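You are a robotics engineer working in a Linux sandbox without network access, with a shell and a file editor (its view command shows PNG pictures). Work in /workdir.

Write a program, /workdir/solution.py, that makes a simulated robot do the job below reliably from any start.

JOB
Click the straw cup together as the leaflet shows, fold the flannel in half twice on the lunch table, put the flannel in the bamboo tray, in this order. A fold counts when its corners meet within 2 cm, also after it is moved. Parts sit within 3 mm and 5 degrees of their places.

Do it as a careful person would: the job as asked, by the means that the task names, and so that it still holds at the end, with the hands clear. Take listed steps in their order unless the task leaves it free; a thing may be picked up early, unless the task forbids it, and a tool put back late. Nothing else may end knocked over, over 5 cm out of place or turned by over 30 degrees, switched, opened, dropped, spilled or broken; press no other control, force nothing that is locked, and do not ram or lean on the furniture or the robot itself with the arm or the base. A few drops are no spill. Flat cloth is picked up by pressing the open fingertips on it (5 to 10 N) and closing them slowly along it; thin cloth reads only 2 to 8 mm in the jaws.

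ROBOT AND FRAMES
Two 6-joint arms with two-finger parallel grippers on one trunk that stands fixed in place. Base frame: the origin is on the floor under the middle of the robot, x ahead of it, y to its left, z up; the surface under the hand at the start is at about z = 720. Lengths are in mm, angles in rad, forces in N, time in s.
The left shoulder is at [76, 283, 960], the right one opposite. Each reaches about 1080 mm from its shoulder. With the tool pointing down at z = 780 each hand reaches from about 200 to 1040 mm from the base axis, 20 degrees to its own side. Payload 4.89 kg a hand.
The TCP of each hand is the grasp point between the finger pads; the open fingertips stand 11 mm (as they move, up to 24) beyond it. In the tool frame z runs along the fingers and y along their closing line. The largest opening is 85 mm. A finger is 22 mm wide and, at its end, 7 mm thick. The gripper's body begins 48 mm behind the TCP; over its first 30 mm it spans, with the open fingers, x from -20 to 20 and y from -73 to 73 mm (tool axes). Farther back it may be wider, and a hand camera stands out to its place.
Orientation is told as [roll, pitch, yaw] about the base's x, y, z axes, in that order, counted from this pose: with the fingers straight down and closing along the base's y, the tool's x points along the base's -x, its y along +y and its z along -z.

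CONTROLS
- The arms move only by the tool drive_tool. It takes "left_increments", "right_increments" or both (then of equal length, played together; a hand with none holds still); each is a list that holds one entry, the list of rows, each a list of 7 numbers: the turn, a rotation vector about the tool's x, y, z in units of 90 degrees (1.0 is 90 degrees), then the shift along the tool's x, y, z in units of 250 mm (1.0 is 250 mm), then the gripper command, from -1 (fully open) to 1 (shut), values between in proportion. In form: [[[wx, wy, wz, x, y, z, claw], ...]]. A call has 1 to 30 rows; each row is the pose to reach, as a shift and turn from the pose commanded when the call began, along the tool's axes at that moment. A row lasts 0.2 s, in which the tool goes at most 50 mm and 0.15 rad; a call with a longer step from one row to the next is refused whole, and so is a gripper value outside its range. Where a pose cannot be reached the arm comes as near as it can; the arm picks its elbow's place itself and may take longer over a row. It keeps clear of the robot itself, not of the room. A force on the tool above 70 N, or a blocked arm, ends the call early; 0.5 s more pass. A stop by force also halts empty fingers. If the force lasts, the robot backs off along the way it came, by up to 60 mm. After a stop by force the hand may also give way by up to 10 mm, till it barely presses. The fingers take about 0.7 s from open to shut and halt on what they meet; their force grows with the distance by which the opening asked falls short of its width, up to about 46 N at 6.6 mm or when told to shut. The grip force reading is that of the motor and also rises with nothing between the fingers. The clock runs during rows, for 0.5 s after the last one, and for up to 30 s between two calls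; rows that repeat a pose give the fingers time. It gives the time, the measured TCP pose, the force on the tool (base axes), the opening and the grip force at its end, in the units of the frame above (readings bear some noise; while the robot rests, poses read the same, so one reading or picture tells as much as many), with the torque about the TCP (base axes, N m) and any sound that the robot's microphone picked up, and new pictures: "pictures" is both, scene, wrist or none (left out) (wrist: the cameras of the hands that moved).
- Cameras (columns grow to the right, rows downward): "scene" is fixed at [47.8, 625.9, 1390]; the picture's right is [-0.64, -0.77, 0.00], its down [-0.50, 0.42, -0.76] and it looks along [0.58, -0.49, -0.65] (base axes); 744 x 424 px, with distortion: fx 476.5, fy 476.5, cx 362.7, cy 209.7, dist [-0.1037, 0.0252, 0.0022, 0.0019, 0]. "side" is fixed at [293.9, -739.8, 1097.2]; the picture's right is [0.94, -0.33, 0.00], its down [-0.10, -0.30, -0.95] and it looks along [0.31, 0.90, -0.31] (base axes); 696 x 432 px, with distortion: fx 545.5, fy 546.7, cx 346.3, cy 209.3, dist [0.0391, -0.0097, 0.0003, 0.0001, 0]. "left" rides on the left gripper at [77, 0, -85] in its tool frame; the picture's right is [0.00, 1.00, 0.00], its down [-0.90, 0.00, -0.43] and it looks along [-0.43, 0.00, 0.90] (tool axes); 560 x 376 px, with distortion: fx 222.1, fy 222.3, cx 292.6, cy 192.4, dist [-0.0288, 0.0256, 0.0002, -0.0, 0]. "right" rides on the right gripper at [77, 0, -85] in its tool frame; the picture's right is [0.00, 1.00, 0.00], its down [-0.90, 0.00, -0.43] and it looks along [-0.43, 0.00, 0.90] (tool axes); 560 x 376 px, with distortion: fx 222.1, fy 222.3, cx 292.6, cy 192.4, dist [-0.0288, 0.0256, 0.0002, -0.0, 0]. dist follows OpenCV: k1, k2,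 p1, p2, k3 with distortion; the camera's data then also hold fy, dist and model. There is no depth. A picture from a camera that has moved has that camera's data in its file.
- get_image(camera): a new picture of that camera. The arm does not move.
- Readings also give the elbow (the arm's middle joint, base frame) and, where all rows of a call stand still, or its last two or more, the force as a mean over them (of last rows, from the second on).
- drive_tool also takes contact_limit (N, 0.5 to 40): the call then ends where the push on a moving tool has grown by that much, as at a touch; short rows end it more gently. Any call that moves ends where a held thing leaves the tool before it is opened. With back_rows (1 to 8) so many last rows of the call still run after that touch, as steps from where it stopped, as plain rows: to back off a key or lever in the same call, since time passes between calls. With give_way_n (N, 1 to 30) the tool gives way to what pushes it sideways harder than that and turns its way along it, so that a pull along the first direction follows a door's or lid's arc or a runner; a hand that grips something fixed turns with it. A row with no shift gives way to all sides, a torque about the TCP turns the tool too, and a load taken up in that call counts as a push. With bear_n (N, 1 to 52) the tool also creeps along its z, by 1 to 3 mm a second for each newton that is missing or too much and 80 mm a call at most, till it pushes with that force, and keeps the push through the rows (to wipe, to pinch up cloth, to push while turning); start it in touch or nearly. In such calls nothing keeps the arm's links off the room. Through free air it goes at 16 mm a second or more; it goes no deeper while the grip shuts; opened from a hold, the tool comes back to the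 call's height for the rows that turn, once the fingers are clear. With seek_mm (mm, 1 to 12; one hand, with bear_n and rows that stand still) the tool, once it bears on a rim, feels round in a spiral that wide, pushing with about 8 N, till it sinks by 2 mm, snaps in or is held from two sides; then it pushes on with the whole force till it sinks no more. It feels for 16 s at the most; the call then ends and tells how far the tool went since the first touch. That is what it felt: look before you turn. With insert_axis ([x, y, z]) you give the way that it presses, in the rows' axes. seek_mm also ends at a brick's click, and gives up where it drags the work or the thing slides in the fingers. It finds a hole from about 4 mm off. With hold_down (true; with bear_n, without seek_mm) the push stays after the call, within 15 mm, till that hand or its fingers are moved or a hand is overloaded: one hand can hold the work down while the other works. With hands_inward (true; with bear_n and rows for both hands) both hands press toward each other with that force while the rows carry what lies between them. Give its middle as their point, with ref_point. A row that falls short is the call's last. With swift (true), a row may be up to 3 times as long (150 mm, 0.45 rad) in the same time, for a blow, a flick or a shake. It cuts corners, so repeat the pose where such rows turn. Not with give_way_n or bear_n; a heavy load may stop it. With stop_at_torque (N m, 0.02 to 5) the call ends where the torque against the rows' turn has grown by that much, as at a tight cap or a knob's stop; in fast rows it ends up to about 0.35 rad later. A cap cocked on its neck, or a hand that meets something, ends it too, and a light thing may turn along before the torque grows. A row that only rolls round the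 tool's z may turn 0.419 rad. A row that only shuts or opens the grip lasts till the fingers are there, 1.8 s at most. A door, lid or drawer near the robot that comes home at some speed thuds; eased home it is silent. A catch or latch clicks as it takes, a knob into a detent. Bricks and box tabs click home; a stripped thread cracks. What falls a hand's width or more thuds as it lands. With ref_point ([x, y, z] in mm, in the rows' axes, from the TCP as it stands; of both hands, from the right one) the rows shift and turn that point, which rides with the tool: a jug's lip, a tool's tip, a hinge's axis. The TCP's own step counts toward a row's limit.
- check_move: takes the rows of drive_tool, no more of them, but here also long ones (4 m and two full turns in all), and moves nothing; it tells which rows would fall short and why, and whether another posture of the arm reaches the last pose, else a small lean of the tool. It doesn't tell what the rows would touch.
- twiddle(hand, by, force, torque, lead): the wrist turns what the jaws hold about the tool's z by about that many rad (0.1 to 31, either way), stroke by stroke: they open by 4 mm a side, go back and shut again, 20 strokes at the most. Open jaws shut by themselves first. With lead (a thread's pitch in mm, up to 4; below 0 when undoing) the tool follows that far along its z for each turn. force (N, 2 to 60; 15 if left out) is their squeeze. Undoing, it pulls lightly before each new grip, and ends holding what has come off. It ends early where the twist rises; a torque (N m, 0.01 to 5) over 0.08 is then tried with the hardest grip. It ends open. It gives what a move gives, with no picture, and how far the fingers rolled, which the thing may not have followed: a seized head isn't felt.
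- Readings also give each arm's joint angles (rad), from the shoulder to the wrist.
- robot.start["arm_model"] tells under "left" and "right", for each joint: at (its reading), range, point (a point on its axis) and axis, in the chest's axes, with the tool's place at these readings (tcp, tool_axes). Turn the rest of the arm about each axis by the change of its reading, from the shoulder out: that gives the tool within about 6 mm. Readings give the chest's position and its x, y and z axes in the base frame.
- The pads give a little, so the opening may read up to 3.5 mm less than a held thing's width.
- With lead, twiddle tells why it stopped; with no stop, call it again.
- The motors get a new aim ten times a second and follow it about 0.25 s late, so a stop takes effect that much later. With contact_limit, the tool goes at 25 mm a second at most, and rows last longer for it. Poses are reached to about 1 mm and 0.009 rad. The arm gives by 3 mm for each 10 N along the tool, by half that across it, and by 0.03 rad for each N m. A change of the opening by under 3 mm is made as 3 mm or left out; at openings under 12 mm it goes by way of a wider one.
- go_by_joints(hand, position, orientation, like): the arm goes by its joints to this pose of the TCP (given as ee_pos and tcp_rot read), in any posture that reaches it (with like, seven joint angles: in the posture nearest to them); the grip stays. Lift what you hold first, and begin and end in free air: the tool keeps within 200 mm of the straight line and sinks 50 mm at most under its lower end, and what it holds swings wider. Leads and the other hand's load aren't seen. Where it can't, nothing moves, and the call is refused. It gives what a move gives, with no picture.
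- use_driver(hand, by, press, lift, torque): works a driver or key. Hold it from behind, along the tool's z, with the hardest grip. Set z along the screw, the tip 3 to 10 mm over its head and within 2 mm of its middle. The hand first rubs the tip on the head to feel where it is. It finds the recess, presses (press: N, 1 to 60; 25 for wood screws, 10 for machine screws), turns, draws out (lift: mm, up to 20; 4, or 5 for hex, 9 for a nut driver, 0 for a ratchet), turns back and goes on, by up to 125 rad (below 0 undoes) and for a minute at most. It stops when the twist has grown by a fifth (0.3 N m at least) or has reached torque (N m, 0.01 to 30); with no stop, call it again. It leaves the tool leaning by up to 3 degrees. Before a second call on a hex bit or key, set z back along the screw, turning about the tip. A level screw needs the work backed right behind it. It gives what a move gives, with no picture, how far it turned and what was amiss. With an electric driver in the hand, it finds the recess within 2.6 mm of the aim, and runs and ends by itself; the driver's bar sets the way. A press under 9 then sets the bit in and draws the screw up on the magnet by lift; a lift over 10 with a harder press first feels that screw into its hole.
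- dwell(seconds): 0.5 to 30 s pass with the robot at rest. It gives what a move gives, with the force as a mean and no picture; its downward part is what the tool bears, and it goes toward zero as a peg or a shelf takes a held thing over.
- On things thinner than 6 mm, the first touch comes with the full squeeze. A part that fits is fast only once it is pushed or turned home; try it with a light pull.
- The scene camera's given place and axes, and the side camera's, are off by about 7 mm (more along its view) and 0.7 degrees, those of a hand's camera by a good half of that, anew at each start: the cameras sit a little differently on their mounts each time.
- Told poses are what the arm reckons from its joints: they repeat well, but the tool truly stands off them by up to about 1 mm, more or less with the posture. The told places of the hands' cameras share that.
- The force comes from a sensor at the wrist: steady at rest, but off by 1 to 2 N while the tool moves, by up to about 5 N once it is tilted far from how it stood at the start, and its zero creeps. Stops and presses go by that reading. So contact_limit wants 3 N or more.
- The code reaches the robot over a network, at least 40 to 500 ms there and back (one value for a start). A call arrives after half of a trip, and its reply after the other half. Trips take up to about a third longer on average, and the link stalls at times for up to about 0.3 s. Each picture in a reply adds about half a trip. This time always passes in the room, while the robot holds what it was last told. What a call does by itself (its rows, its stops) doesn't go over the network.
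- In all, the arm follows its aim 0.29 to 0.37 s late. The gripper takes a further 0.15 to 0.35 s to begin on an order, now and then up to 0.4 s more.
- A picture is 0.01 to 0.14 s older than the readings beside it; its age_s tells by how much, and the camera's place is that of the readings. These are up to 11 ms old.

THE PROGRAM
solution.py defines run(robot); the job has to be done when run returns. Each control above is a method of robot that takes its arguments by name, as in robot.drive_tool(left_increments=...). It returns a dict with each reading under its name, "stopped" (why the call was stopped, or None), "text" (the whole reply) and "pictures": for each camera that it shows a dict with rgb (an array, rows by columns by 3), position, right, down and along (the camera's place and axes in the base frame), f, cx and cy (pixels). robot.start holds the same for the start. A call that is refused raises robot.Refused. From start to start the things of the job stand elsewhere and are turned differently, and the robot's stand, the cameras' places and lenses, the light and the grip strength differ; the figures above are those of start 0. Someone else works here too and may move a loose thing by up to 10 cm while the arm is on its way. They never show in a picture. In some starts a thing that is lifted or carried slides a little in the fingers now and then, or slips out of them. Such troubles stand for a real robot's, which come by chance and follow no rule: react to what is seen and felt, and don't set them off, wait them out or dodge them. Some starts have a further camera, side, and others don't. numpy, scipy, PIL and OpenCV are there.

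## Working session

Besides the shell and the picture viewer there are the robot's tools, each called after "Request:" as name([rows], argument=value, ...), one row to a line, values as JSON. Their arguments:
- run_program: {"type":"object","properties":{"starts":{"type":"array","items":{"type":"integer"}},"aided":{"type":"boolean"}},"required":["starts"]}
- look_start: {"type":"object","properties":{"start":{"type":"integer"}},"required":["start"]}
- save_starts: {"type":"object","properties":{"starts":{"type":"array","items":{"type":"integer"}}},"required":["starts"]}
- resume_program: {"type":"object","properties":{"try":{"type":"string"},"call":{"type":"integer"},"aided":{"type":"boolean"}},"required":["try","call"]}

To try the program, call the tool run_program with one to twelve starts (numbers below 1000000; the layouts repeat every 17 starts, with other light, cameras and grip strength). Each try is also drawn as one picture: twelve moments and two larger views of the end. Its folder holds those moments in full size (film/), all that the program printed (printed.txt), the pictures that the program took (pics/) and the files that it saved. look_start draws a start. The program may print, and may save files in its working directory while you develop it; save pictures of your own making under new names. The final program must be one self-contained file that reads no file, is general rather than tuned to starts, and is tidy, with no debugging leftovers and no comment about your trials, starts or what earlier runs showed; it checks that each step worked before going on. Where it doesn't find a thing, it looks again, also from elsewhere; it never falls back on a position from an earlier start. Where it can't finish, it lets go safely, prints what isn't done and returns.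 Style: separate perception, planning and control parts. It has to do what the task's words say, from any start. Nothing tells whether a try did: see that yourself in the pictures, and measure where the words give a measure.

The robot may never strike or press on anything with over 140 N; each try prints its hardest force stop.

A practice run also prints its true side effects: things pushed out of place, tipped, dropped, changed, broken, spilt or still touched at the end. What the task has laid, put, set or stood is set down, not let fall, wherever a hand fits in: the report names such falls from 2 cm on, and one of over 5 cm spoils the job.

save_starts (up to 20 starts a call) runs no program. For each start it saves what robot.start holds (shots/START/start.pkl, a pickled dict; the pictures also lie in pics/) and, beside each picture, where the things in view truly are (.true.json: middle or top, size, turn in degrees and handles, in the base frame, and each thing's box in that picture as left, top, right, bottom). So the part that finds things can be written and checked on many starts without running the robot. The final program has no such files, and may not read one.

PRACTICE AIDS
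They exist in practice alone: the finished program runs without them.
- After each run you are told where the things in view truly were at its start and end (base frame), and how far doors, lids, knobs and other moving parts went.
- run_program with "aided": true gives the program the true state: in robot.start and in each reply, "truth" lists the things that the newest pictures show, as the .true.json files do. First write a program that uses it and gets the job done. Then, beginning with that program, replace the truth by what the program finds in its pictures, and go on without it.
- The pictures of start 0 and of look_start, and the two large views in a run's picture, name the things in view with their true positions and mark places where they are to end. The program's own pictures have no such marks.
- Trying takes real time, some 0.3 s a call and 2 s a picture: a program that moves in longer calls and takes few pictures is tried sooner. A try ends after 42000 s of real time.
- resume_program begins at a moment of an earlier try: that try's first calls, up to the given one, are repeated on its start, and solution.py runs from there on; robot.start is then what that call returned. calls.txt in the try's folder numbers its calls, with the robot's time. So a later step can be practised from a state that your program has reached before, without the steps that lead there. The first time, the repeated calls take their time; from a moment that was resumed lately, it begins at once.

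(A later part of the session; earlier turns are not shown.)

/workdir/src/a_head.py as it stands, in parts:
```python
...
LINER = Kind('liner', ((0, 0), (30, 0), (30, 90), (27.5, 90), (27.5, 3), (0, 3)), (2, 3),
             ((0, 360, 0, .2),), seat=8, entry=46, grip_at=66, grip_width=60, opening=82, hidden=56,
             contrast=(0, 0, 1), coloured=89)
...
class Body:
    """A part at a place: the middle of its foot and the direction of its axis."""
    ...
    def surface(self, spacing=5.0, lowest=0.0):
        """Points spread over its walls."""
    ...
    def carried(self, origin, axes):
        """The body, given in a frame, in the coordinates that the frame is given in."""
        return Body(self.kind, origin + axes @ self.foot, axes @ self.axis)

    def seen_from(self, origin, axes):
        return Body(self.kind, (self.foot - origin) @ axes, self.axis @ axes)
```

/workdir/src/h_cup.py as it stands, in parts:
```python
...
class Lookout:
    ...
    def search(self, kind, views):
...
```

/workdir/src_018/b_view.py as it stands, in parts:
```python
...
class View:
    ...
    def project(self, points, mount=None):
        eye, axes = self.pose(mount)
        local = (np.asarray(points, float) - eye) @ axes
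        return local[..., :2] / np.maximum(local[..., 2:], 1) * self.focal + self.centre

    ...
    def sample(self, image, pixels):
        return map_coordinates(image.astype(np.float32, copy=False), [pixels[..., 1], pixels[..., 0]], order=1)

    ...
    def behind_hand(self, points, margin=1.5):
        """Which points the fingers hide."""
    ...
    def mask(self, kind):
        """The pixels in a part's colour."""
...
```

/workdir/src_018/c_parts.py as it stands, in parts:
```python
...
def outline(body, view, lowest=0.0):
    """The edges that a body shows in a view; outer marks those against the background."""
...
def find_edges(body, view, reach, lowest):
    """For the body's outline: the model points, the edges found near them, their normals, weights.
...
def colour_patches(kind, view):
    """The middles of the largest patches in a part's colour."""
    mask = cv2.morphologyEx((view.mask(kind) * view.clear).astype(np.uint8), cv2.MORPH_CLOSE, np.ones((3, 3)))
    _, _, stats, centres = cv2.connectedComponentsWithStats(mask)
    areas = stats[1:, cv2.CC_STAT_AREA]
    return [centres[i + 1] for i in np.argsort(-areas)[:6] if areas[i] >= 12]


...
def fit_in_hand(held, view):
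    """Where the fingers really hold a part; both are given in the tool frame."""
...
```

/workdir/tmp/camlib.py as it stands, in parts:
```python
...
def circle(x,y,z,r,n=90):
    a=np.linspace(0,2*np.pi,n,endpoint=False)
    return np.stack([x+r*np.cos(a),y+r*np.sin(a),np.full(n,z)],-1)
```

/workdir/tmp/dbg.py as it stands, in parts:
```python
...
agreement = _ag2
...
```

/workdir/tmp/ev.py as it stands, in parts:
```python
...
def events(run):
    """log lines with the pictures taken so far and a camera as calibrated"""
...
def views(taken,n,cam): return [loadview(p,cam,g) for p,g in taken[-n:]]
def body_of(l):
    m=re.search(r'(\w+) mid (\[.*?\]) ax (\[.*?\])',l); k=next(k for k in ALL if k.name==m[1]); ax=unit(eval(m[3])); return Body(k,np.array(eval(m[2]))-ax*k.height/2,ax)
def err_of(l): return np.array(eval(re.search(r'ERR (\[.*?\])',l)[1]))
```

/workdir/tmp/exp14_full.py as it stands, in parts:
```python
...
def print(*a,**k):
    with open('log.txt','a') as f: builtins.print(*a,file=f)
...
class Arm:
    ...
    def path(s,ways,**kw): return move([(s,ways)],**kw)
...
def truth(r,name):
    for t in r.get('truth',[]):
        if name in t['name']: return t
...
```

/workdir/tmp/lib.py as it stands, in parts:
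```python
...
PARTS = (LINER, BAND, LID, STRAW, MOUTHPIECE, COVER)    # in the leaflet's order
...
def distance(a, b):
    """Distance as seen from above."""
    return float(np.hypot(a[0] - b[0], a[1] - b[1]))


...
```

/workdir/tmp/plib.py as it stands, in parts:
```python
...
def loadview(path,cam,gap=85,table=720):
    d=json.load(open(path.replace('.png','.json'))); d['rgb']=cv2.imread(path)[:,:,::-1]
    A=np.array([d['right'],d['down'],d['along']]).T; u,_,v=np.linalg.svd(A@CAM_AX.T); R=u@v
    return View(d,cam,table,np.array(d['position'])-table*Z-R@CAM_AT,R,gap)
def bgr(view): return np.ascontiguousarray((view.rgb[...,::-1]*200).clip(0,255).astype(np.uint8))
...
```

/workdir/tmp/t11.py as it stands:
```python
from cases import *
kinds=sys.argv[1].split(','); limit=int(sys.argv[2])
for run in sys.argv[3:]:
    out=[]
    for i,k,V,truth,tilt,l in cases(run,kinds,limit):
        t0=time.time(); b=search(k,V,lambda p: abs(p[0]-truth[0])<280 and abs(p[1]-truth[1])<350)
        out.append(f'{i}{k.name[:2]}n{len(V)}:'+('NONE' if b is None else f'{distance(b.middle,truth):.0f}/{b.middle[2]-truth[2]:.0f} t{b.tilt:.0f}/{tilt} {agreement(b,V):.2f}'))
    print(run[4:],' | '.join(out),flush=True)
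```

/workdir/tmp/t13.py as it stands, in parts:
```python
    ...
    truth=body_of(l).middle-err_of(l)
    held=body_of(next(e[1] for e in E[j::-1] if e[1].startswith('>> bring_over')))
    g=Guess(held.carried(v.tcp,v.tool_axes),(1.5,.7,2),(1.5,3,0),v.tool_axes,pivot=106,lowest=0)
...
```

```bash
cd /workdir && cat tmp/ev.py; nproc; ls runs | sed 's/_start.*//' | uniq -c | tr '\n' ' '; grep -h "HELD" runs/01[5-8]*/log.txt | grep ERR | python3 -c "
import sys,re
for l in sys.stdin:
    e=eval(re.search(r'ERR (\[.*?\])',l)[1])
    if max(map(abs,e))>2.5: print(l.strip())
"
```

```text
from plib import *
def events(run):
    """log lines with the pictures taken so far and a camera as calibrated"""
    d=f'/workdir/runs/{run}/'; L=open(d+'log.txt').read().split('\n')
    pics=sorted(p for p in glob.glob(d+'pics/*.png') if not os.path.basename(p).startswith('000')); k=0; out=[]; taken=[]
    m=[l for l in L if 'EDGE' in l]; mount=np.array(eval(re.search(r'mount (\[.*?\])',m[0])[1]))/[1,1,1,57,57,57] if m else np.zeros(6)
    for i,l in enumerate(L):
        if re.match(r'   [\d.]+ [lr] n',l) and ' wrist' in l:
            taken=taken+[(pics[k],float(re.search(r' g([\d.]+)/',l)[1]))]; k+=1
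        out.append((i+1,l,taken))
    assert k==len(pics),(k,len(pics))
    cam=Camera(); loadview(pics[0],cam); cam.mount=mount
    return out,cam
def views(taken,n,cam): return [loadview(p,cam,g) for p,g in taken[-n:]]
def body_of(l):
    m=re.search(r'(\w+) mid (\[.*?\]) ax (\[.*?\])',l); k=next(k for k in ALL if k.name==m[1]); ax=unit(eval(m[3])); return Body(k,np.array(eval(m[2]))-ax*k.height/2,ax)
def err_of(l): return np.array(eval(re.search(r'ERR (\[.*?\])',l)[1]))
2
      1 002       1 003       4 004       8 005      12 006       1 007      12 008      12 009      12 010      12 011      12 012      12 013      12 014       1 015       3 016      10 017      12 018       4 019      12 020      12 021 HELD liner mid [624.1, -464.4, 135.3] ax [-0.015, 0.002, 1.0] ERR [1.1, -0.4, -7.7] tilt 1/1
HELD liner mid [625.3, -464.1, 134.2] ax [-0.012, 0.001, 1.0] ERR [2.3, -0.1, -7.8] tilt 1/0
HELD band mid [615.4, -503.1, 123.6] ax [0.005, 0.001, 1.0] ERR [0.4, -1.1, -7.4] tilt 0/0
HELD lid mid [626.5, -464.1, 130.1] ax [0.028, 0.0, 1.0] ERR [1.5, -0.1, -7.9] tilt 2/0
HELD straw mid [550.6, -430.4, 228.9] ax [-0.007, 0.003, 1.0] ERR [0.6, 2.6, -2.1] tilt 0/1
HELD mouthpiece mid [551.9, -430.4, 205.9] ax [-0.003, 0.005, 1.0] ERR [0.9, -3.4, -1.1] tilt 0/33
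HELD straw mid [568.7, -597.0, 195.8] ax [0.012, 0.007, 1.0] ERR [2.7, -1.0, -0.2] tilt 1/3
HELD straw mid [569.0, -594.5, 196.1] ax [0.016, -0.004, 1.0] ERR [4.0, -1.5, -0.9] tilt 1/4
HELD straw mid [543.4, -369.6, 230.4] ax [-0.005, -0.017, 1.0] ERR [0.4, -0.6, -2.6] tilt 1/2
HELD straw mid [494.6, -559.2, 228.1] ax [0.0, -0.003, 1.0] ERR [1.6, 4.8, 0.1] tilt 0/2
HELD lid mid [623.1, -431.9, 129.2] ax [-0.008, -0.002, 1.0] ERR [0.1, 0.1, 8.2] tilt 0/2
HELD liner mid [548.4, -469.5, 168.5] ax [-0.003, 0.01, 1.0] ERR [0.4, 3.5, 2.5] tilt 1/0
```

```bash
cd /workdir/tmp && cat > t20.py <<'P'
from ev import *
def edge_score(body,view):
    line=outline(body,view,0); on,found,normals,w=find_edges(body,view,1.2,0)
    off=np.abs(((view.project(on)-found)*normals).sum(1))
    return (np.minimum(2*w,1)*np.exp(-.5*(off/.6)**2)).sum()/max(len(line.points),1)
for run in sys.argv[1:]:
    E,cam=events(run)
    for j,(i,l,t) in enumerate(E):
        if not l.startswith('   HELD') or 'ERR' not in l: continue
        k=next(jj for jj in range(j,0,-1) if E[jj][1].startswith(('>> bring_over','>> aim_straw')))
        if 'aim' in E[k][1]: continue
        held=body_of(E[k][1]); V=views(t,1,cam)[0]; truth=body_of(l).middle-err_of(l); kind=held.kind
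        out=[]
        for s in (-10,-5,0,5,10):
            b=held.carried(V.tcp,V.tool_axes); b=replace(b,foot=b.foot-s*b.axis)
            f=fit_in_hand(b.seen_from(V.tcp,V.tool_axes),V).carried(V.tcp,V.tool_axes)
            e=f.middle-truth
            out.append(f'{np.hypot(*e[:2]):4.1f}/{e[2]:5.1f} a{agreement(f,[V],0):5.2f} e{edge_score(f,V):.2f}')
        print(run[9:],kind.name[:4],' | '.join(out),flush=True)
P
time python3 t20.py 018_start23 018_start18 018_start24 018_start29 018_start20 018_start27
```

```text
23 line  1.5/  7.5 a 0.45 e0.41 |  1.3/  2.3 a 0.62 e0.54 |  1.3/  0.5 a 0.62 e0.55 |  1.4/ -6.1 a 0.33 e0.30 |  1.4/-11.4 a 0.31 e0.28
23 band  0.6/  9.9 a 0.26 e0.15 |  0.8/  0.8 a 0.89 e0.80 |  0.7/  0.7 a 0.89 e0.80 |  0.4/ -2.5 a 0.68 e0.39 |  0.5/-10.4 a-0.04 e0.06
23 lid  2.0/ 17.2 a 0.30 e0.13 |  1.1/ 11.3 a 0.41 e0.23 |  0.3/  8.5 a 0.44 e0.24 |  1.8/  1.6 a 0.57 e0.43 |  1.1/ -0.1 a 0.59 e0.51
18 line  0.3/  8.3 a 0.38 e0.34 |  0.6/  2.4 a 0.68 e0.55 |  0.4/  0.3 a 0.65 e0.57 |  0.3/ -6.2 a 0.29 e0.25 |  0.5/-11.6 a 0.27 e0.24
18 band  1.0/  9.1 a 0.27 e0.16 |  0.8/  0.3 a 0.85 e0.82 |  0.9/  0.2 a 0.85 e0.82 |  1.6/ -2.8 a 0.70 e0.45 |  1.5/-10.8 a-0.06 e0.09
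18 lid  2.0/  9.0 a 0.46 e0.21 |  1.0/  3.3 a 0.51 e0.28 |  1.1/  0.2 a 0.52 e0.59 |  1.6/ -4.4 a 0.53 e0.19 |  1.6/-10.8 a 0.55 e0.20
18 stra  2.2/  8.1 a 0.63 e0.59 |  1.7/  1.8 a 0.73 e0.66 |  2.6/ -1.7 a 0.85 e0.80 |  3.3/ -3.0 a 0.86 e0.81 |  3.9/-11.2 a 0.68 e0.66
18 mout  1.1/  9.3 a 0.41 e0.00 |  1.1/  4.3 a 0.71 e0.00 |  1.3/ -1.1 a 0.83 e0.71 |  1.4/ -4.8 a 0.84 e0.32 |  1.0/-10.7 a 0.51 e0.00
18 cove  1.6/  9.3 a 0.68 e0.36 |  1.6/  4.0 a 0.78 e0.41 |  1.6/ -1.1 a 0.82 e0.83 |  2.0/ -4.1 a 0.79 e0.70 |  1.8/-10.3 a 0.78 e0.47
24 line  1.3/  9.7 a 0.45 e0.39 |  0.9/  3.7 a 0.66 e0.53 |  0.8/  2.2 a 0.66 e0.56 |  0.9/  2.0 a 0.63 e0.56 |  1.0/-10.0 a 0.32 e0.30
24 band  0.5/ 10.6 a 0.21 e0.16 |  0.6/  1.0 a 0.93 e0.83 |  0.7/  0.8 a 0.93 e0.82 |  1.1/ -1.8 a 0.77 e0.51 |  1.5/ -7.8 a 0.23 e0.13
24 lid  0.5/  9.7 a 0.36 e0.28 |  0.9/  3.8 a 0.50 e0.27 |  0.5/ -0.1 a 0.51 e0.59 |  0.3/ -3.8 a 0.54 e0.26 |  0.4/ -9.6 a 0.56 e0.21
24 stra  1.4/  8.3 a 0.70 e0.65 |  1.4/  3.6 a 0.72 e0.68 |  1.9/ -1.3 a 0.88 e0.82 |  2.5/ -2.5 a 0.88 e0.84 |  3.1/-10.7 a 0.71 e0.67
24 mout  0.2/  8.6 a 0.68 e0.02 |  1.7/  2.5 a 0.70 e0.51 |  1.6/ -0.3 a 0.68 e0.46 |  1.6/ -5.3 a 0.37 e0.17 |  0.2/-11.4 a 0.09 e0.00
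24 cove  0.8/  9.0 a 0.60 e0.37 |  1.0/  2.3 a 0.77 e0.60 |  1.0/ -1.0 a 0.81 e0.84 |  1.2/ -4.8 a 0.78 e0.61 |  1.1/-10.8 a 0.79 e0.45
29 line  0.5/  9.1 a 0.34 e0.30 |  1.0/  2.5 a 0.58 e0.48 |  1.1/  1.0 a 0.64 e0.54 |  0.9/ -5.9 a 0.27 e0.25 |  0.9/-11.5 a 0.25 e0.23
29 band  0.6/ 10.0 a 0.24 e0.15 |  0.5/  0.9 a 0.87 e0.82 |  0.5/  0.9 a 0.87 e0.81 |  1.1/ -2.3 a 0.57 e0.34 |  1.4/-10.0 a-0.00 e0.05
29 lid  1.4/ 10.0 a 0.58 e0.28 |  3.2/  5.1 a 0.55 e0.27 |  1.7/ -0.1 a 0.62 e0.27 |  0.5/ -3.8 a 0.58 e0.13 |  0.6/ -8.9 a 0.47 e0.15
29 stra  3.1/  8.2 a 0.65 e0.59 |  3.5/  5.0 a 0.68 e0.62 |  2.9/ -2.0 a 0.87 e0.79 |  3.5/ -2.9 a 0.87 e0.81 |  4.3/-10.2 a 0.69 e0.65
29 mout  1.8/  9.4 a 0.35 e0.03 |  1.9/  4.3 a 0.69 e0.00 |  1.9/ -0.8 a 0.84 e0.71 |  2.0/ -5.1 a 0.75 e0.28 |  2.1/-10.1 a 0.58 e0.02
29 cove  1.9/  9.1 a 0.63 e0.38 |  2.0/  4.1 a 0.81 e0.43 |  2.0/ -1.5 a 0.85 e0.84 |  2.3/ -4.3 a 0.75 e0.68 |  2.3/-10.4 a 0.82 e0.46
20 line  0.6/  8.4 a 0.39 e0.33 |  0.4/  2.6 a 0.61 e0.48 |  0.3/  1.0 a 0.65 e0.53 |  0.4/ -5.5 a 0.32 e0.28 |  0.3/-10.5 a 0.29 e0.26
20 band  0.9/ 10.1 a 0.26 e0.14 |  0.9/  0.9 a 0.90 e0.79 |  1.0/  0.9 a 0.90 e0.79 |  1.6/ -2.5 a 0.54 e0.31 |  1.7/ -9.9 a 0.02 e0.07
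20 lid  1.1/  9.9 a 0.47 e0.21 |  0.7/  6.4 a 0.58 e0.23 |  0.6/ -0.1 a 0.61 e0.62 |  1.0/ -2.1 a 0.63 e0.34 |  0.9/-10.4 a 0.57 e0.18
20 stra  2.2/  8.5 a 0.60 e0.54 |  2.4/  4.5 a 0.62 e0.57 |  2.0/ -1.7 a 0.77 e0.70 |  2.7/ -3.0 a 0.77 e0.72 |  2.9/-10.7 a 0.59 e0.56
20 mout  1.3/  9.6 a 0.37 e0.00 |  1.3/  4.6 a 0.72 e0.00 |  1.6/ -0.9 a 0.86 e0.76 |  1.7/ -4.6 a 0.85 e0.27 |  1.3/-10.4 a 0.48 e0.00
20 cove  1.1/  9.9 a 0.64 e0.37 |  1.2/  5.0 a 0.80 e0.42 |  1.2/ -0.9 a 0.85 e0.88 |  1.5/ -3.7 a 0.81 e0.68 |  1.5/ -9.8 a 0.79 e0.43
27 line  1.1/ 11.2 a 0.30 e0.27 |  1.2/  5.2 a 0.43 e0.37 |  1.4/  2.3 a 0.59 e0.49 |  1.3/ -1.8 a 0.28 e0.25 |  1.2/ -8.9 a 0.27 e0.24
27 line  3.3/ 11.4 a-0.17 e0.31 |  3.3/  5.0 a 0.19 e0.33 |  3.0/  2.3 a 0.45 e0.37 |  3.0/ -3.5 a 0.29 e0.23 |  2.9/ -8.5 a 0.28 e0.22
real	0m12.099s
user	0m11.331s
sys	0m0.320s
```

```bash
cd /workdir/tmp && cat > t21.py <<'P'
from ev import *
# saturation statistics of the liner and the table around it
for run in sorted(os.path.basename(d) for d in glob.glob('/workdir/runs/01[78]_start*'))+['021_start'+s for s in '54 63 145 111'.split()]:
    try: E,cam=events(run)
    except Exception as e: print(run,'x'); continue
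    tl=[l for i,l,t in E if 'liner mid' in l and 'ERR' in l]
    tr=None
    for l in tl:
        b=body_of(l); tr=Body(LINER,b.middle-err_of(l)-45*Z,Z); break
    if tr is None: print(run,'no truth'); continue
    k=next(j for j,e in enumerate(E) if 'EDGE' in e[1]); t=E[k][2]
    out=[]
    for V in [loadview(p,cam,g) for p,g in t[:2]+t[-3:]]:
        P=tr.surface(3,60); px=V.project(P); ok=(px>3).all(1)&(px<V.size-3).all(1)&~V.behind_hand(P)
        if ok.mean()<.5: continue
        s=V.sample(V.saturation,px[ok]); tab=V.saturation[V.clear&(V.value>.7)]
        out.append('%.2f/%.2f/%.2f t%.2f,%.2f'%(*np.percentile(s,[20,50,80]),*np.percentile(tab,[15,50])))
    print(run,cam.gains*200,' | '.join(out))
P
python3 t21.py
```

```text
017_start1 [0.89 0.93 0.92] 0.13/0.16/0.26 t0.30,0.37 | 0.10/0.12/0.23 t0.34,0.41 | 0.08/0.10/0.16 t0.33,0.40 | 0.11/0.16/0.26 t0.33,0.38 | 0.11/0.16/0.26 t0.14,0.39
017_start10 [1.04 1.03 0.98] 0.07/0.11/0.14 t0.30,0.37 | 0.08/0.11/0.23 t0.35,0.39 | 0.09/0.18/0.28 t0.34,0.38 | 0.07/0.19/0.29 t0.32,0.38
017_start14 [0.96 0.99 1.03] 0.06/0.09/0.15 t0.28,0.37 | 0.05/0.08/0.14 t0.33,0.39 | 0.05/0.09/0.11 t0.34,0.39 | 0.06/0.09/0.20 t0.32,0.37 | 0.06/0.10/0.20 t0.30,0.38Traceback (most recent call last):
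  File "/workdir/tmp/t21.py", line 11, in <module>
    k=next(j for j,e in enumerate(E) if 'EDGE' in e[1]); t=E[k][2]
StopIteration
```

```bash
cd /workdir/tmp && sed -i "s/k=next(j for j,e in enumerate(E) if 'EDGE' in e\[1\]); t=E\[k\]\[2\]/k=next((j for j,e in enumerate(E) if 'EDGE' in e[1]),None)\n    if k is None: continue\n    t=E[k][2]/; s/glob.glob('\/workdir\/runs\/01\[78\]_start\*'))+.*:/glob.glob('\/workdir\/runs\/018_start*')+glob.glob('\/workdir\/runs\/02[01]_start*')):/" t21.py && python3 t21.py | cut -c1-190
```

```text
018_start17 x
018_start18 [0.97 0.94 0.93] 0.12/0.16/0.27 t0.31,0.38 | 0.08/0.11/0.24 t0.34,0.39 | 0.09/0.11/0.23 t0.30,0.40 | 0.11/0.15/0.27 t0.34,0.38 | 0.11/0.14/0.22 t0.16,0.39
018_start19 [1.03 0.97 0.94] 0.06/0.10/0.15 t0.28,0.38 | 0.07/0.11/0.15 t0.34,0.40 | 0.04/0.07/0.16 t0.34,0.39 | 0.06/0.09/0.27 t0.35,0.38 | 0.06/0.10/0.22 t0.31,0.39
018_start20 [0.92 0.91 0.89] 0.07/0.13/0.28 t0.30,0.37 | 0.12/0.19/0.30 t0.33,0.38 | 0.08/0.09/0.18 t0.36,0.39 | 0.09/0.15/0.27 t0.33,0.38 | 0.10/0.16/0.25 t0.31,0.38
018_start21 [0.95 0.97 0.99] 0.07/0.12/0.26 t0.28,0.37 | 0.08/0.10/0.24 t0.33,0.39 | 0.05/0.10/0.15 t0.31,0.39 | 0.09/0.12/0.31 t0.32,0.38 | 0.09/0.11/0.21 t0.23,0.38
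018_start22 [0.81 0.77 0.67] 0.16/0.21/0.32 t0.28,0.37 | 0.20/0.26/0.33 t0.34,0.43 | 0.17/0.21/0.32 t0.33,0.40 | 0.19/0.24/0.33 t0.33,0.39 | 0.18/0.21/0.30 t0.24,0.40
018_start23 [0.82 0.79 0.78] 0.10/0.14/0.27 t0.28,0.35 | 0.13/0.18/0.27 t0.33,0.41 | 0.10/0.13/0.18 t0.31,0.37 | 0.13/0.16/0.28 t0.31,0.36 | 0.12/0.15/0.24 t0.28,0.37
018_start24 [0.91 0.89 0.85] 0.12/0.14/0.23 t0.27,0.39 | 0.10/0.12/0.23 t0.32,0.40 | 0.10/0.13/0.16 t0.32,0.41 | 0.12/0.14/0.26 t0.32,0.39 | 0.11/0.15/0.23 t0.16,0.39
018_start25 [0.88 0.89 0.87] 0.08/0.15/0.28 t0.32,0.37 | 0.09/0.15/0.26 t0.34,0.39 | 0.08/0.10/0.27 t0.34,0.39 | 0.08/0.12/0.25 t0.34,0.38 | 0.09/0.12/0.23 t0.32,0.39
018_start27 [0.96 0.95 0.88] 0.04/0.09/0.14 t0.29,0.37 | 0.05/0.09/0.24 t0.32,0.38 | 0.05/0.14/0.27 t0.33,0.37 | 0.05/0.19/0.30 t0.29,0.38
018_start28 [0.92 0.92 0.9 ] 0.11/0.17/0.27 t0.32,0.38 | 0.13/0.20/0.29 t0.33,0.40 | 0.09/0.11/0.16 t0.35,0.39 | 0.10/0.15/0.29 t0.34,0.38 | 0.10/0.14/0.25 t0.32,0.39
018_start29 [0.96 0.89 0.78] 0.13/0.20/0.28 t0.32,0.38 | 0.13/0.18/0.24 t0.35,0.41 | 0.13/0.15/0.27 t0.34,0.39 | 0.13/0.18/0.26 t0.35,0.39 | 0.13/0.17/0.23 t0.33,0.39
020_start26 [0.97 0.96 0.94] 0.05/0.09/0.16 t0.28,0.38 | 0.04/0.09/0.15 t0.30,0.39 | 0.05/0.08/0.12 t0.35,0.41 | 0.08/0.10/0.27 t0.33,0.38 | 0.08/0.09/0.23 t0.34,0.40
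020_start34 [0.84 0.84 0.82] 0.15/0.17/0.24 t0.31,0.38 | 0.14/0.16/0.22 t0.36,0.43 | 0.12/0.17/0.22 t0.33,0.40 | 0.16/0.20/0.30 t0.34,0.39 | 0.15/0.18/0.26 t0.29,0.40
020_start36 [0.93 0.92 0.87] 0.12/0.13/0.18 t0.31,0.38 | 0.13/0.15/0.18 t0.34,0.42 | 0.12/0.15/0.18 t0.36,0.40 | 0.13/0.18/0.25 t0.34,0.39 | 0.14/0.18/0.24 t0.34,0.40
020_start37 [0.92 0.89 0.88] 0.11/0.14/0.27 t0.30,0.38 | 0.10/0.13/0.17 t0.35,0.40 | 0.12/0.15/0.29 t0.33,0.38 | 0.13/0.15/0.27 t0.32,0.39
020_start38 [0.81 0.81 0.78] 0.09/0.11/0.21 t0.24,0.35 | 0.06/0.11/0.23 t0.27,0.39 | 0.09/0.12/0.16 t0.35,0.39 | 0.12/0.15/0.26 t0.31,0.37 | 0.12/0.14/0.23 t0.31,0.38
020_start39 [0.99 0.97 0.97] 0.05/0.09/0.20 t0.30,0.37 | 0.08/0.15/0.24 t0.32,0.38 | 0.04/0.06/0.19 t0.33,0.38 | 0.06/0.09/0.23 t0.33,0.38 | 0.06/0.10/0.22 t0.23,0.38
020_start40 [0.92 0.9  0.86] 0.10/0.17/0.31 t0.31,0.37 | 0.12/0.16/0.29 t0.34,0.39 | 0.10/0.12/0.21 t0.34,0.39 | 0.12/0.16/0.27 t0.33,0.38 | 0.12/0.16/0.23 t0.30,0.39
020_start41 [1.07 1.06 1.08] 0.07/0.12/0.24 t0.27,0.38 | 0.07/0.15/0.25 t0.32,0.39 | 0.05/0.07/0.10 t0.32,0.40 | 0.07/0.08/0.21 t0.31,0.38 | 0.07/0.10/0.17 t0.15,0.38
020_start42 [0.83 0.79 0.76] 0.10/0.16/0.28 t0.30,0.36 | 0.10/0.16/0.26 t0.34,0.41 | 0.10/0.12/0.23 t0.32,0.38 | 0.11/0.16/0.28 t0.33,0.37 | 0.11/0.14/0.23 t0.29,0.38
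020_start44 [0.83 0.8  0.76] 0.10/0.14/0.18 t0.29,0.37 | 0.11/0.17/0.25 t0.34,0.40 | 0.12/0.22/0.27 t0.31,0.38 | 0.11/0.21/0.30 t0.33,0.39
020_start46 [1.09 1.14 1.19] 0.06/0.09/0.23 t0.31,0.37 | 0.05/0.07/0.18 t0.35,0.40 | 0.03/0.07/0.12 t0.32,0.38 | 0.06/0.09/0.23 t0.34,0.38 | 0.05/0.08/0.18 t0.31,0.39
020_start49 [0.92 0.87 0.83] 0.11/0.16/0.27 t0.32,0.37 | 0.09/0.13/0.23 t0.34,0.39 | 0.10/0.11/0.20 t0.35,0.39 | 0.10/0.12/0.26 t0.34,0.38 | 0.10/0.13/0.23 t0.32,0.38
021_start145 [0.91 0.88 0.85] 0.16/0.19/0.27 t0.25,0.38 | 0.13/0.17/0.25 t0.30,0.39 | 0.12/0.13/0.16 t0.35,0.41 | 0.14/0.16/0.32 t0.33,0.38 | 0.14/0.16/0.29 t0.31,0.40
021_start51 [0.97 0.97 0.95] 0.07/0.10/0.21 t0.31,0.38 | 0.06/0.08/0.18 t0.35,0.41 | 0.06/0.09/0.24 t0.34,0.39 | 0.09/0.12/0.27 t0.34,0.39 | 0.09/0.12/0.22 t0.32,0.40
021_start52 [0.98 0.93 0.82] 0.14/0.19/0.26 t0.31,0.38 | 0.12/0.18/0.23 t0.34,0.41 | 0.13/0.16/0.23 t0.32,0.40 | 0.11/0.17/0.27 t0.33,0.38 | 0.11/0.16/0.23 t0.19,0.39
021_start54 [0.92 0.92 0.94] 0.07/0.12/0.29 t0.31,0.38 | 0.07/0.10/0.24 t0.31,0.39 | 0.08/0.12/0.30 t0.33,0.38 | 0.08/0.12/0.21 t0.23,0.38
021_start55 [0.85 0.88 0.9 ] 0.07/0.10/0.24 t0.25,0.37 | 0.08/0.12/0.27 t0.34,0.40 | 0.05/0.11/0.18 t0.30,0.38 | 0.08/0.14/0.29 t0.30,0.37 | 0.07/0.12/0.22 t0.18,0.38
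021_start56 [0.97 0.95 0.89] 0.08/0.17/0.28 t0.31,0.37 | 0.19/0.25/0.31 t0.34,0.39 | 0.09/0.11/0.23 t0.30,0.38 | 0.11/0.15/0.26 t0.33,0.38 | 0.10/0.14/0.23 t0.16,0.38
021_start57 [1.02 0.95 0.91] 0.07/0.13/0.23 t0.31,0.37 | 0.07/0.13/0.23 t0.33,0.39 | 0.06/0.08/0.15 t0.34,0.39 | 0.07/0.10/0.23 t0.33,0.38 | 0.08/0.11/0.20 t0.31,0.39
021_start58 [0.96 0.91 0.82] 0.15/0.19/0.30 t0.31,0.39 | 0.13/0.18/0.28 t0.33,0.41 | 0.13/0.15/0.18 t0.35,0.42 | 0.13/0.16/0.26 t0.33,0.39 | 0.15/0.18/0.26 t0.19,0.40
021_start59 [0.92 0.94 0.91] 0.08/0.15/0.28 t0.31,0.37 | 0.09/0.13/0.26 t0.34,0.39 | 0.08/0.11/0.28 t0.33,0.39 | 0.10/0.15/0.27 t0.34,0.38 | 0.10/0.15/0.23 t0.31,0.39
021_start61 [0.84 0.82 0.8 ] 0.09/0.15/0.21 t0.30,0.37 | 0.10/0.21/0.26 t0.33,0.39 | 0.10/0.25/0.29 t0.33,0.38 | 0.10/0.22/0.30 t0.31,0.39
021_start63 [0.86 0.8  0.74] 0.14/0.18/0.28 t0.32,0.38 | 0.13/0.16/0.22 t0.35,0.42 | 0.12/0.14/0.21 t0.35,0.39 | 0.12/0.15/0.28 t0.35,0.39 | 0.12/0.14/0.24 t0.34,0.39
021_start66 [0.85 0.95 0.99] 0.12/0.15/0.24 t0.32,0.37 | 0.09/0.10/0.19 t0.34,0.40 | 0.07/0.11/0.15 t0.35,0.39 | 0.10/0.16/0.25 t0.34,0.38 | 0.11/0.15/0.23 t0.34,0.39
```

```bash
cd /workdir/tmp && cat > t22.py <<'P'
from ev import *
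ims=[]
for run in ['018_start22','018_start29','020_start38','018_start19']:
    E,cam=events(run); k=next(j for j,e in enumerate(E) if 'EDGE' in e[1]); t=E[k][2]
    V=loadview(t[-2][0],cam,t[-2][1]); a=bgr(V); m=np.zeros_like(a)
    m[V.saturation<.30]=(0,0,200); m[V.saturation<.26]=(0,200,200); m[V.saturation<.2]=(255,255,255)
    ims.append(np.hstack([a,m]))
cv2.imwrite('o.png',np.vstack(ims))
P
python3 t22.py
```

```text
(no output)
```

View /workdir/tmp/o.png

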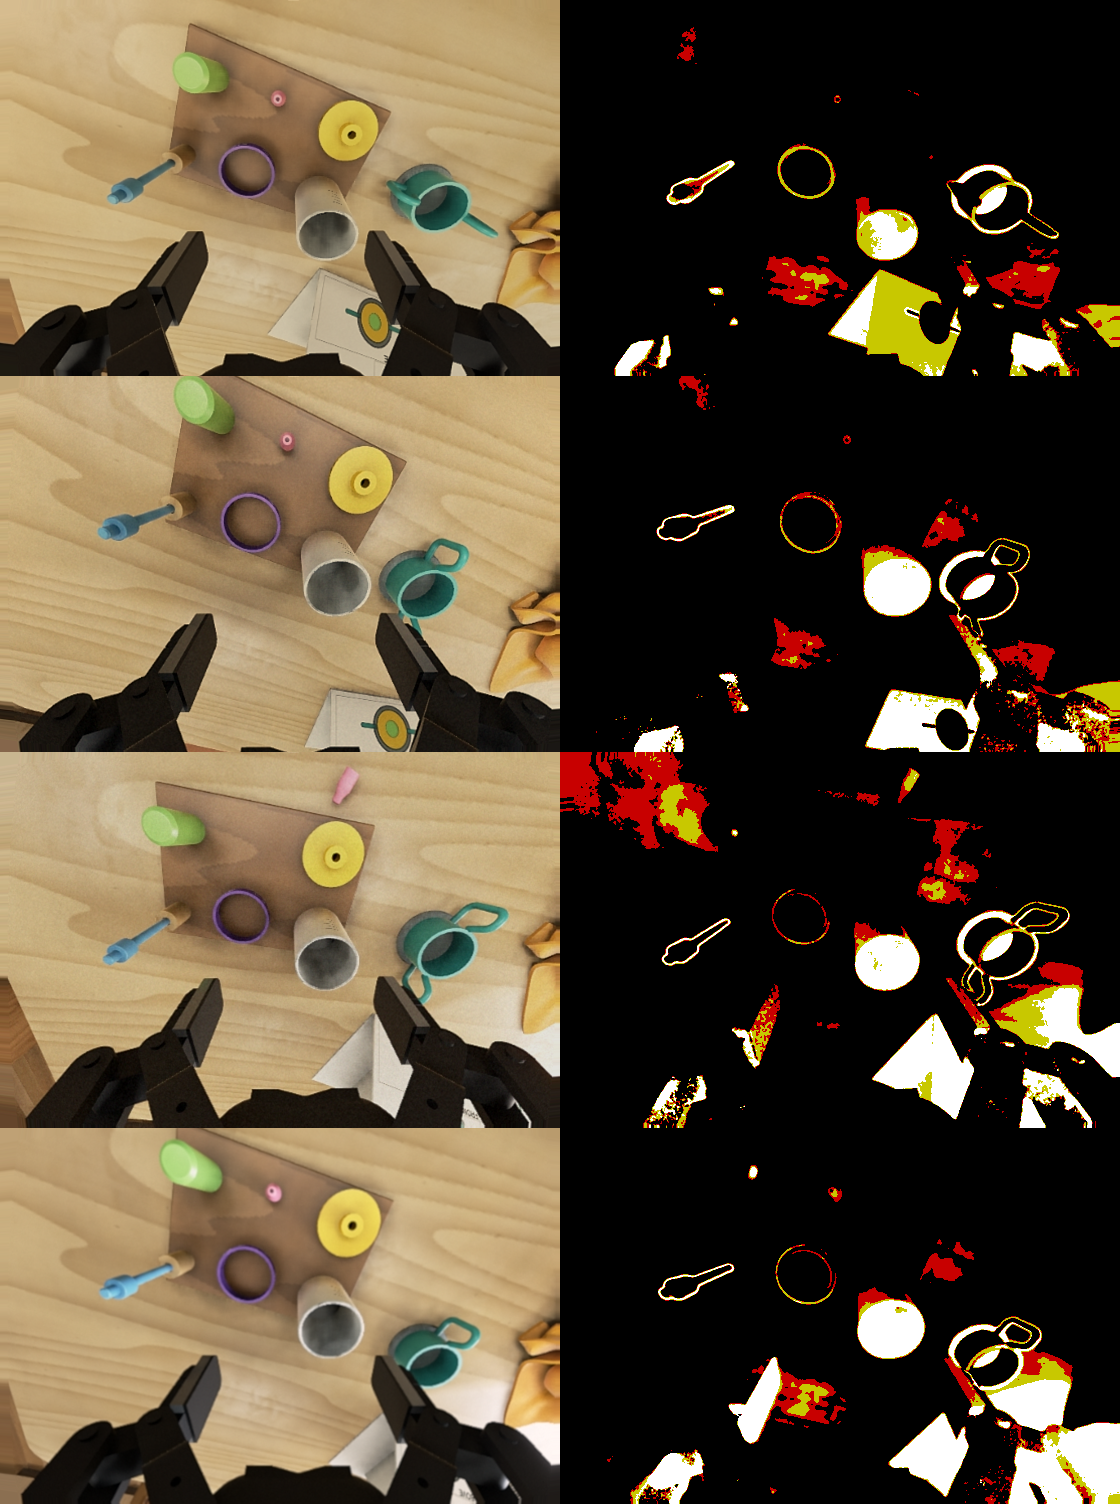

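```bash
cd /workdir/tmp && cat > t23.py <<'P'
from ev import *
import lib
runs=sys.argv[1:]
for run in runs:
    try: E,cam=events(run)
    except Exception as e: print(run,'x'); continue
    tl=[l for i,l,t in E if 'liner mid' in l and 'ERR' in l]
    if not tl: continue
    b=body_of(tl[0]); truth=b.middle-err_of(tl[0])
    k=next((j for j,e in enumerate(E) if 'EDGE' in e[1]),None)
    if k is None: continue
    t=E[k][2]; sets=[t[:2],t[-3:]]
    kk=next((j for j,e in enumerate(E) if e[1].startswith('<< look_closely  liner')),None)
    if kk: sets.append(E[kk][2][-2:])
    out=[]
    for lim in (.2,.25,.28):
        K=replace(LINER,colours=((0,360,0,lim),)); o=[]
        lib.LINER=K; lib.PARTS=(K,)+PARTS[1:]
        for s in sets:
            V=[loadview(p,cam,g) for p,g in s]
            b=search(K,V,lambda p: abs(p[0]-truth[0])<230 and abs(p[1]-truth[1])<350)
            o.append('NONE' if b is None else f'{distance(b.middle,truth):.0f}{"L" if b.lying else ""} {agreement(b,V):.2f}')
        out.append(', '.join(o))
    print(run,' | '.join(out),flush=True)
P
(python3 t23.py 018_start22 018_start29 018_start28 018_start27 018_start20 018_start19 018_start23 > a.txt &) ; python3 t23.py 020_start34 020_start38 020_start44 021_start56 021_start61 021_start63 021_start58 020_start46 021_start55 > b.txt; sleep 20; cat a.txt b.txt
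```

```text
018_start22 1 0.81, 1 0.80 | 1 0.92, 1 0.91 | 1 0.92, 1 0.91
018_start29 3 0.98, 1 0.96, 1 0.87 | 3 0.98, 1 0.96, 1 0.87 | 3 0.98, 1 0.96, 1 0.87
018_start28 0 0.87, 0 0.93, 1 0.78 | 0 0.87, 0 0.93, 1 0.78 | 0 0.86, 0 0.93, 1 0.78
018_start27 17L 0.50, 1 0.81, 1 0.80 | 2 0.49, 1 0.82, 1 0.80 | 2 0.78, 1 0.81, 1 0.80
018_start20 2 0.96, 1 0.95, 1 0.82 | 2 0.96, 1 0.95, 1 0.82 | 2 0.96, 1 0.95, 1 0.82
018_start19 1 0.83, 1 0.95, 1 0.91 | 1 0.83, 1 0.95, 1 0.91 | 1 0.83, 1 0.95, 1 0.91
018_start23 0 0.98, 0 0.97, 1 0.88 | 0 0.98, 0 0.97, 1 0.88 | 1 0.98, 0 0.97, 1 0.88
020_start34 1 0.99, 1 0.96 | 1 0.99, 1 0.96 | 1 0.99, 1 0.96
020_start38 1 0.91, 1 0.97 | 1 0.91, 1 0.97 | 1 0.91, 1 0.97
020_start44 15L 0.55, 1 0.78 | 16L 0.58, 1 0.78 | 16L 0.58, 1 0.78
021_start56 2 0.55, 1 0.91 | 2 0.55, 1 0.91 | 2 0.55, 1 0.91
021_start61 9 0.41, 0 0.79 | 16L 0.40, 0 0.79 | 8 0.43, 0 0.79
021_start63 1 0.75, 1 0.89 | 1 0.75, 1 0.89 | 1 0.75, 1 0.89
021_start58 1 0.96, 1 0.98 | 1 0.96, 1 0.98 | NONE, 1 0.98
020_start46 1 0.85, 0 0.96 | 1 0.85, 0 0.96 | 1 0.86, 0 0.96
021_start55 2 0.95, 1 0.98 | 2 0.95, 1 0.98 | 2 0.95, 1 0.98
```

```bash
cd /workdir/tmp && for lim in .2 .25 .28; do sed -i "s/((0, 360, 0, [.0-9]*),), seat=8/((0, 360, 0, $lim),), seat=8/" ../src/a_head.py; echo $lim; python3 t11.py liner 4 018_start22 018_start29 018_start27; done
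```

```text
.2
start22 281lin1:3/-2 t1/0 0.76 | 283lin1:41/-19 t90/0 0.58 | 287lin1:2/1 t2/0 0.96 | 302lin3:NONE | 349lin3:246/-21 t84/0 0.44 | 396lin3:NONE | 439lin3:48/1 t0/0 0.89
start29 6lin2:7/-3 t3/0 0.97 | 20lin3:0/5 t1/0 0.60 | 27lin3:0/5 t1/0 0.60 | 74lin2:1/1 t1/0 0.87
start27 6lin2:2/2 t3/12 0.45 | 20lin3:10/-8 t7/12 0.55 | 27lin3:10/-8 t7/12 0.55 | 75lin2:1/2 t12/12 0.80 | 105lin3:1/2 t91/90 0.86 | 133lin2:1/1 t90/90 0.88
.25
start22 281lin1:3/-2 t1/0 0.94 | 283lin1:2/-0 t0/0 0.95 | 287lin1:2/0 t2/0 0.96 | 302lin3:2/1 t1/0 0.82 | 349lin3:2/1 t0/0 0.87 | 396lin3:206/-32 t88/0 0.49 | 439lin3:48/1 t0/0 0.98
start29 6lin2:7/-3 t3/0 0.97 | 20lin3:0/5 t1/0 0.60 | 27lin3:0/5 t1/0 0.60 | 74lin2:1/1 t1/0 0.87
start27 6lin2:1/2 t3/12 0.47 | 20lin3:12/-10 t8/12 0.56 | 27lin3:12/-10 t8/12 0.56 | 75lin2:1/2 t12/12 0.80 | 105lin3:1/2 t91/90 0.87 | 133lin2:1/1 t90/90 0.88
.28
start22 281lin1:3/-2 t1/0 0.94 | 283lin1:2/-0 t0/0 0.95 | 287lin1:2/0 t2/0 0.96 | 302lin3:2/1 t1/0 0.82 | 349lin3:2/1 t0/0 0.87 | 396lin3:2/0 t1/0 0.88 | 439lin3:48/1 t0/0 0.98
start29 6lin2:7/-3 t3/0 0.97 | 20lin3:0/5 t1/0 0.61 | 27lin3:0/5 t1/0 0.61 | 74lin2:1/1 t1/0 0.87
start27 6lin2:1/2 t10/12 0.77 | 20lin3:9/-7 t8/12 0.54 | 27lin3:9/-7 t8/12 0.54 | 75lin2:1/2 t12/12 0.80 | 105lin3:1/2 t91/90 0.87 | 133lin2:1/1 t90/90 0.88
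```

```bash
cd /workdir/tmp && cat > t24.py <<'P'
from ev import *
E,cam=events('021_start58'); k=next(j for j,e in enumerate(E) if 'EDGE' in e[1]); t=E[k][2]; ims=[]
for p,g in t[:2]:
    V=loadview(p,cam,g); a=bgr(V); m=np.zeros_like(a); m[V.mask(LINER)*V.clear>0]=255
    for c in colour_patches(LINER,V): cv2.circle(m,tuple(int(x) for x in c),4,(0,0,255),-1)
    ims.append(np.hstack([a,m]))
cv2.imwrite('o.png',np.vstack(ims))
P
python3 t24.py
```

```text
(no output)
```

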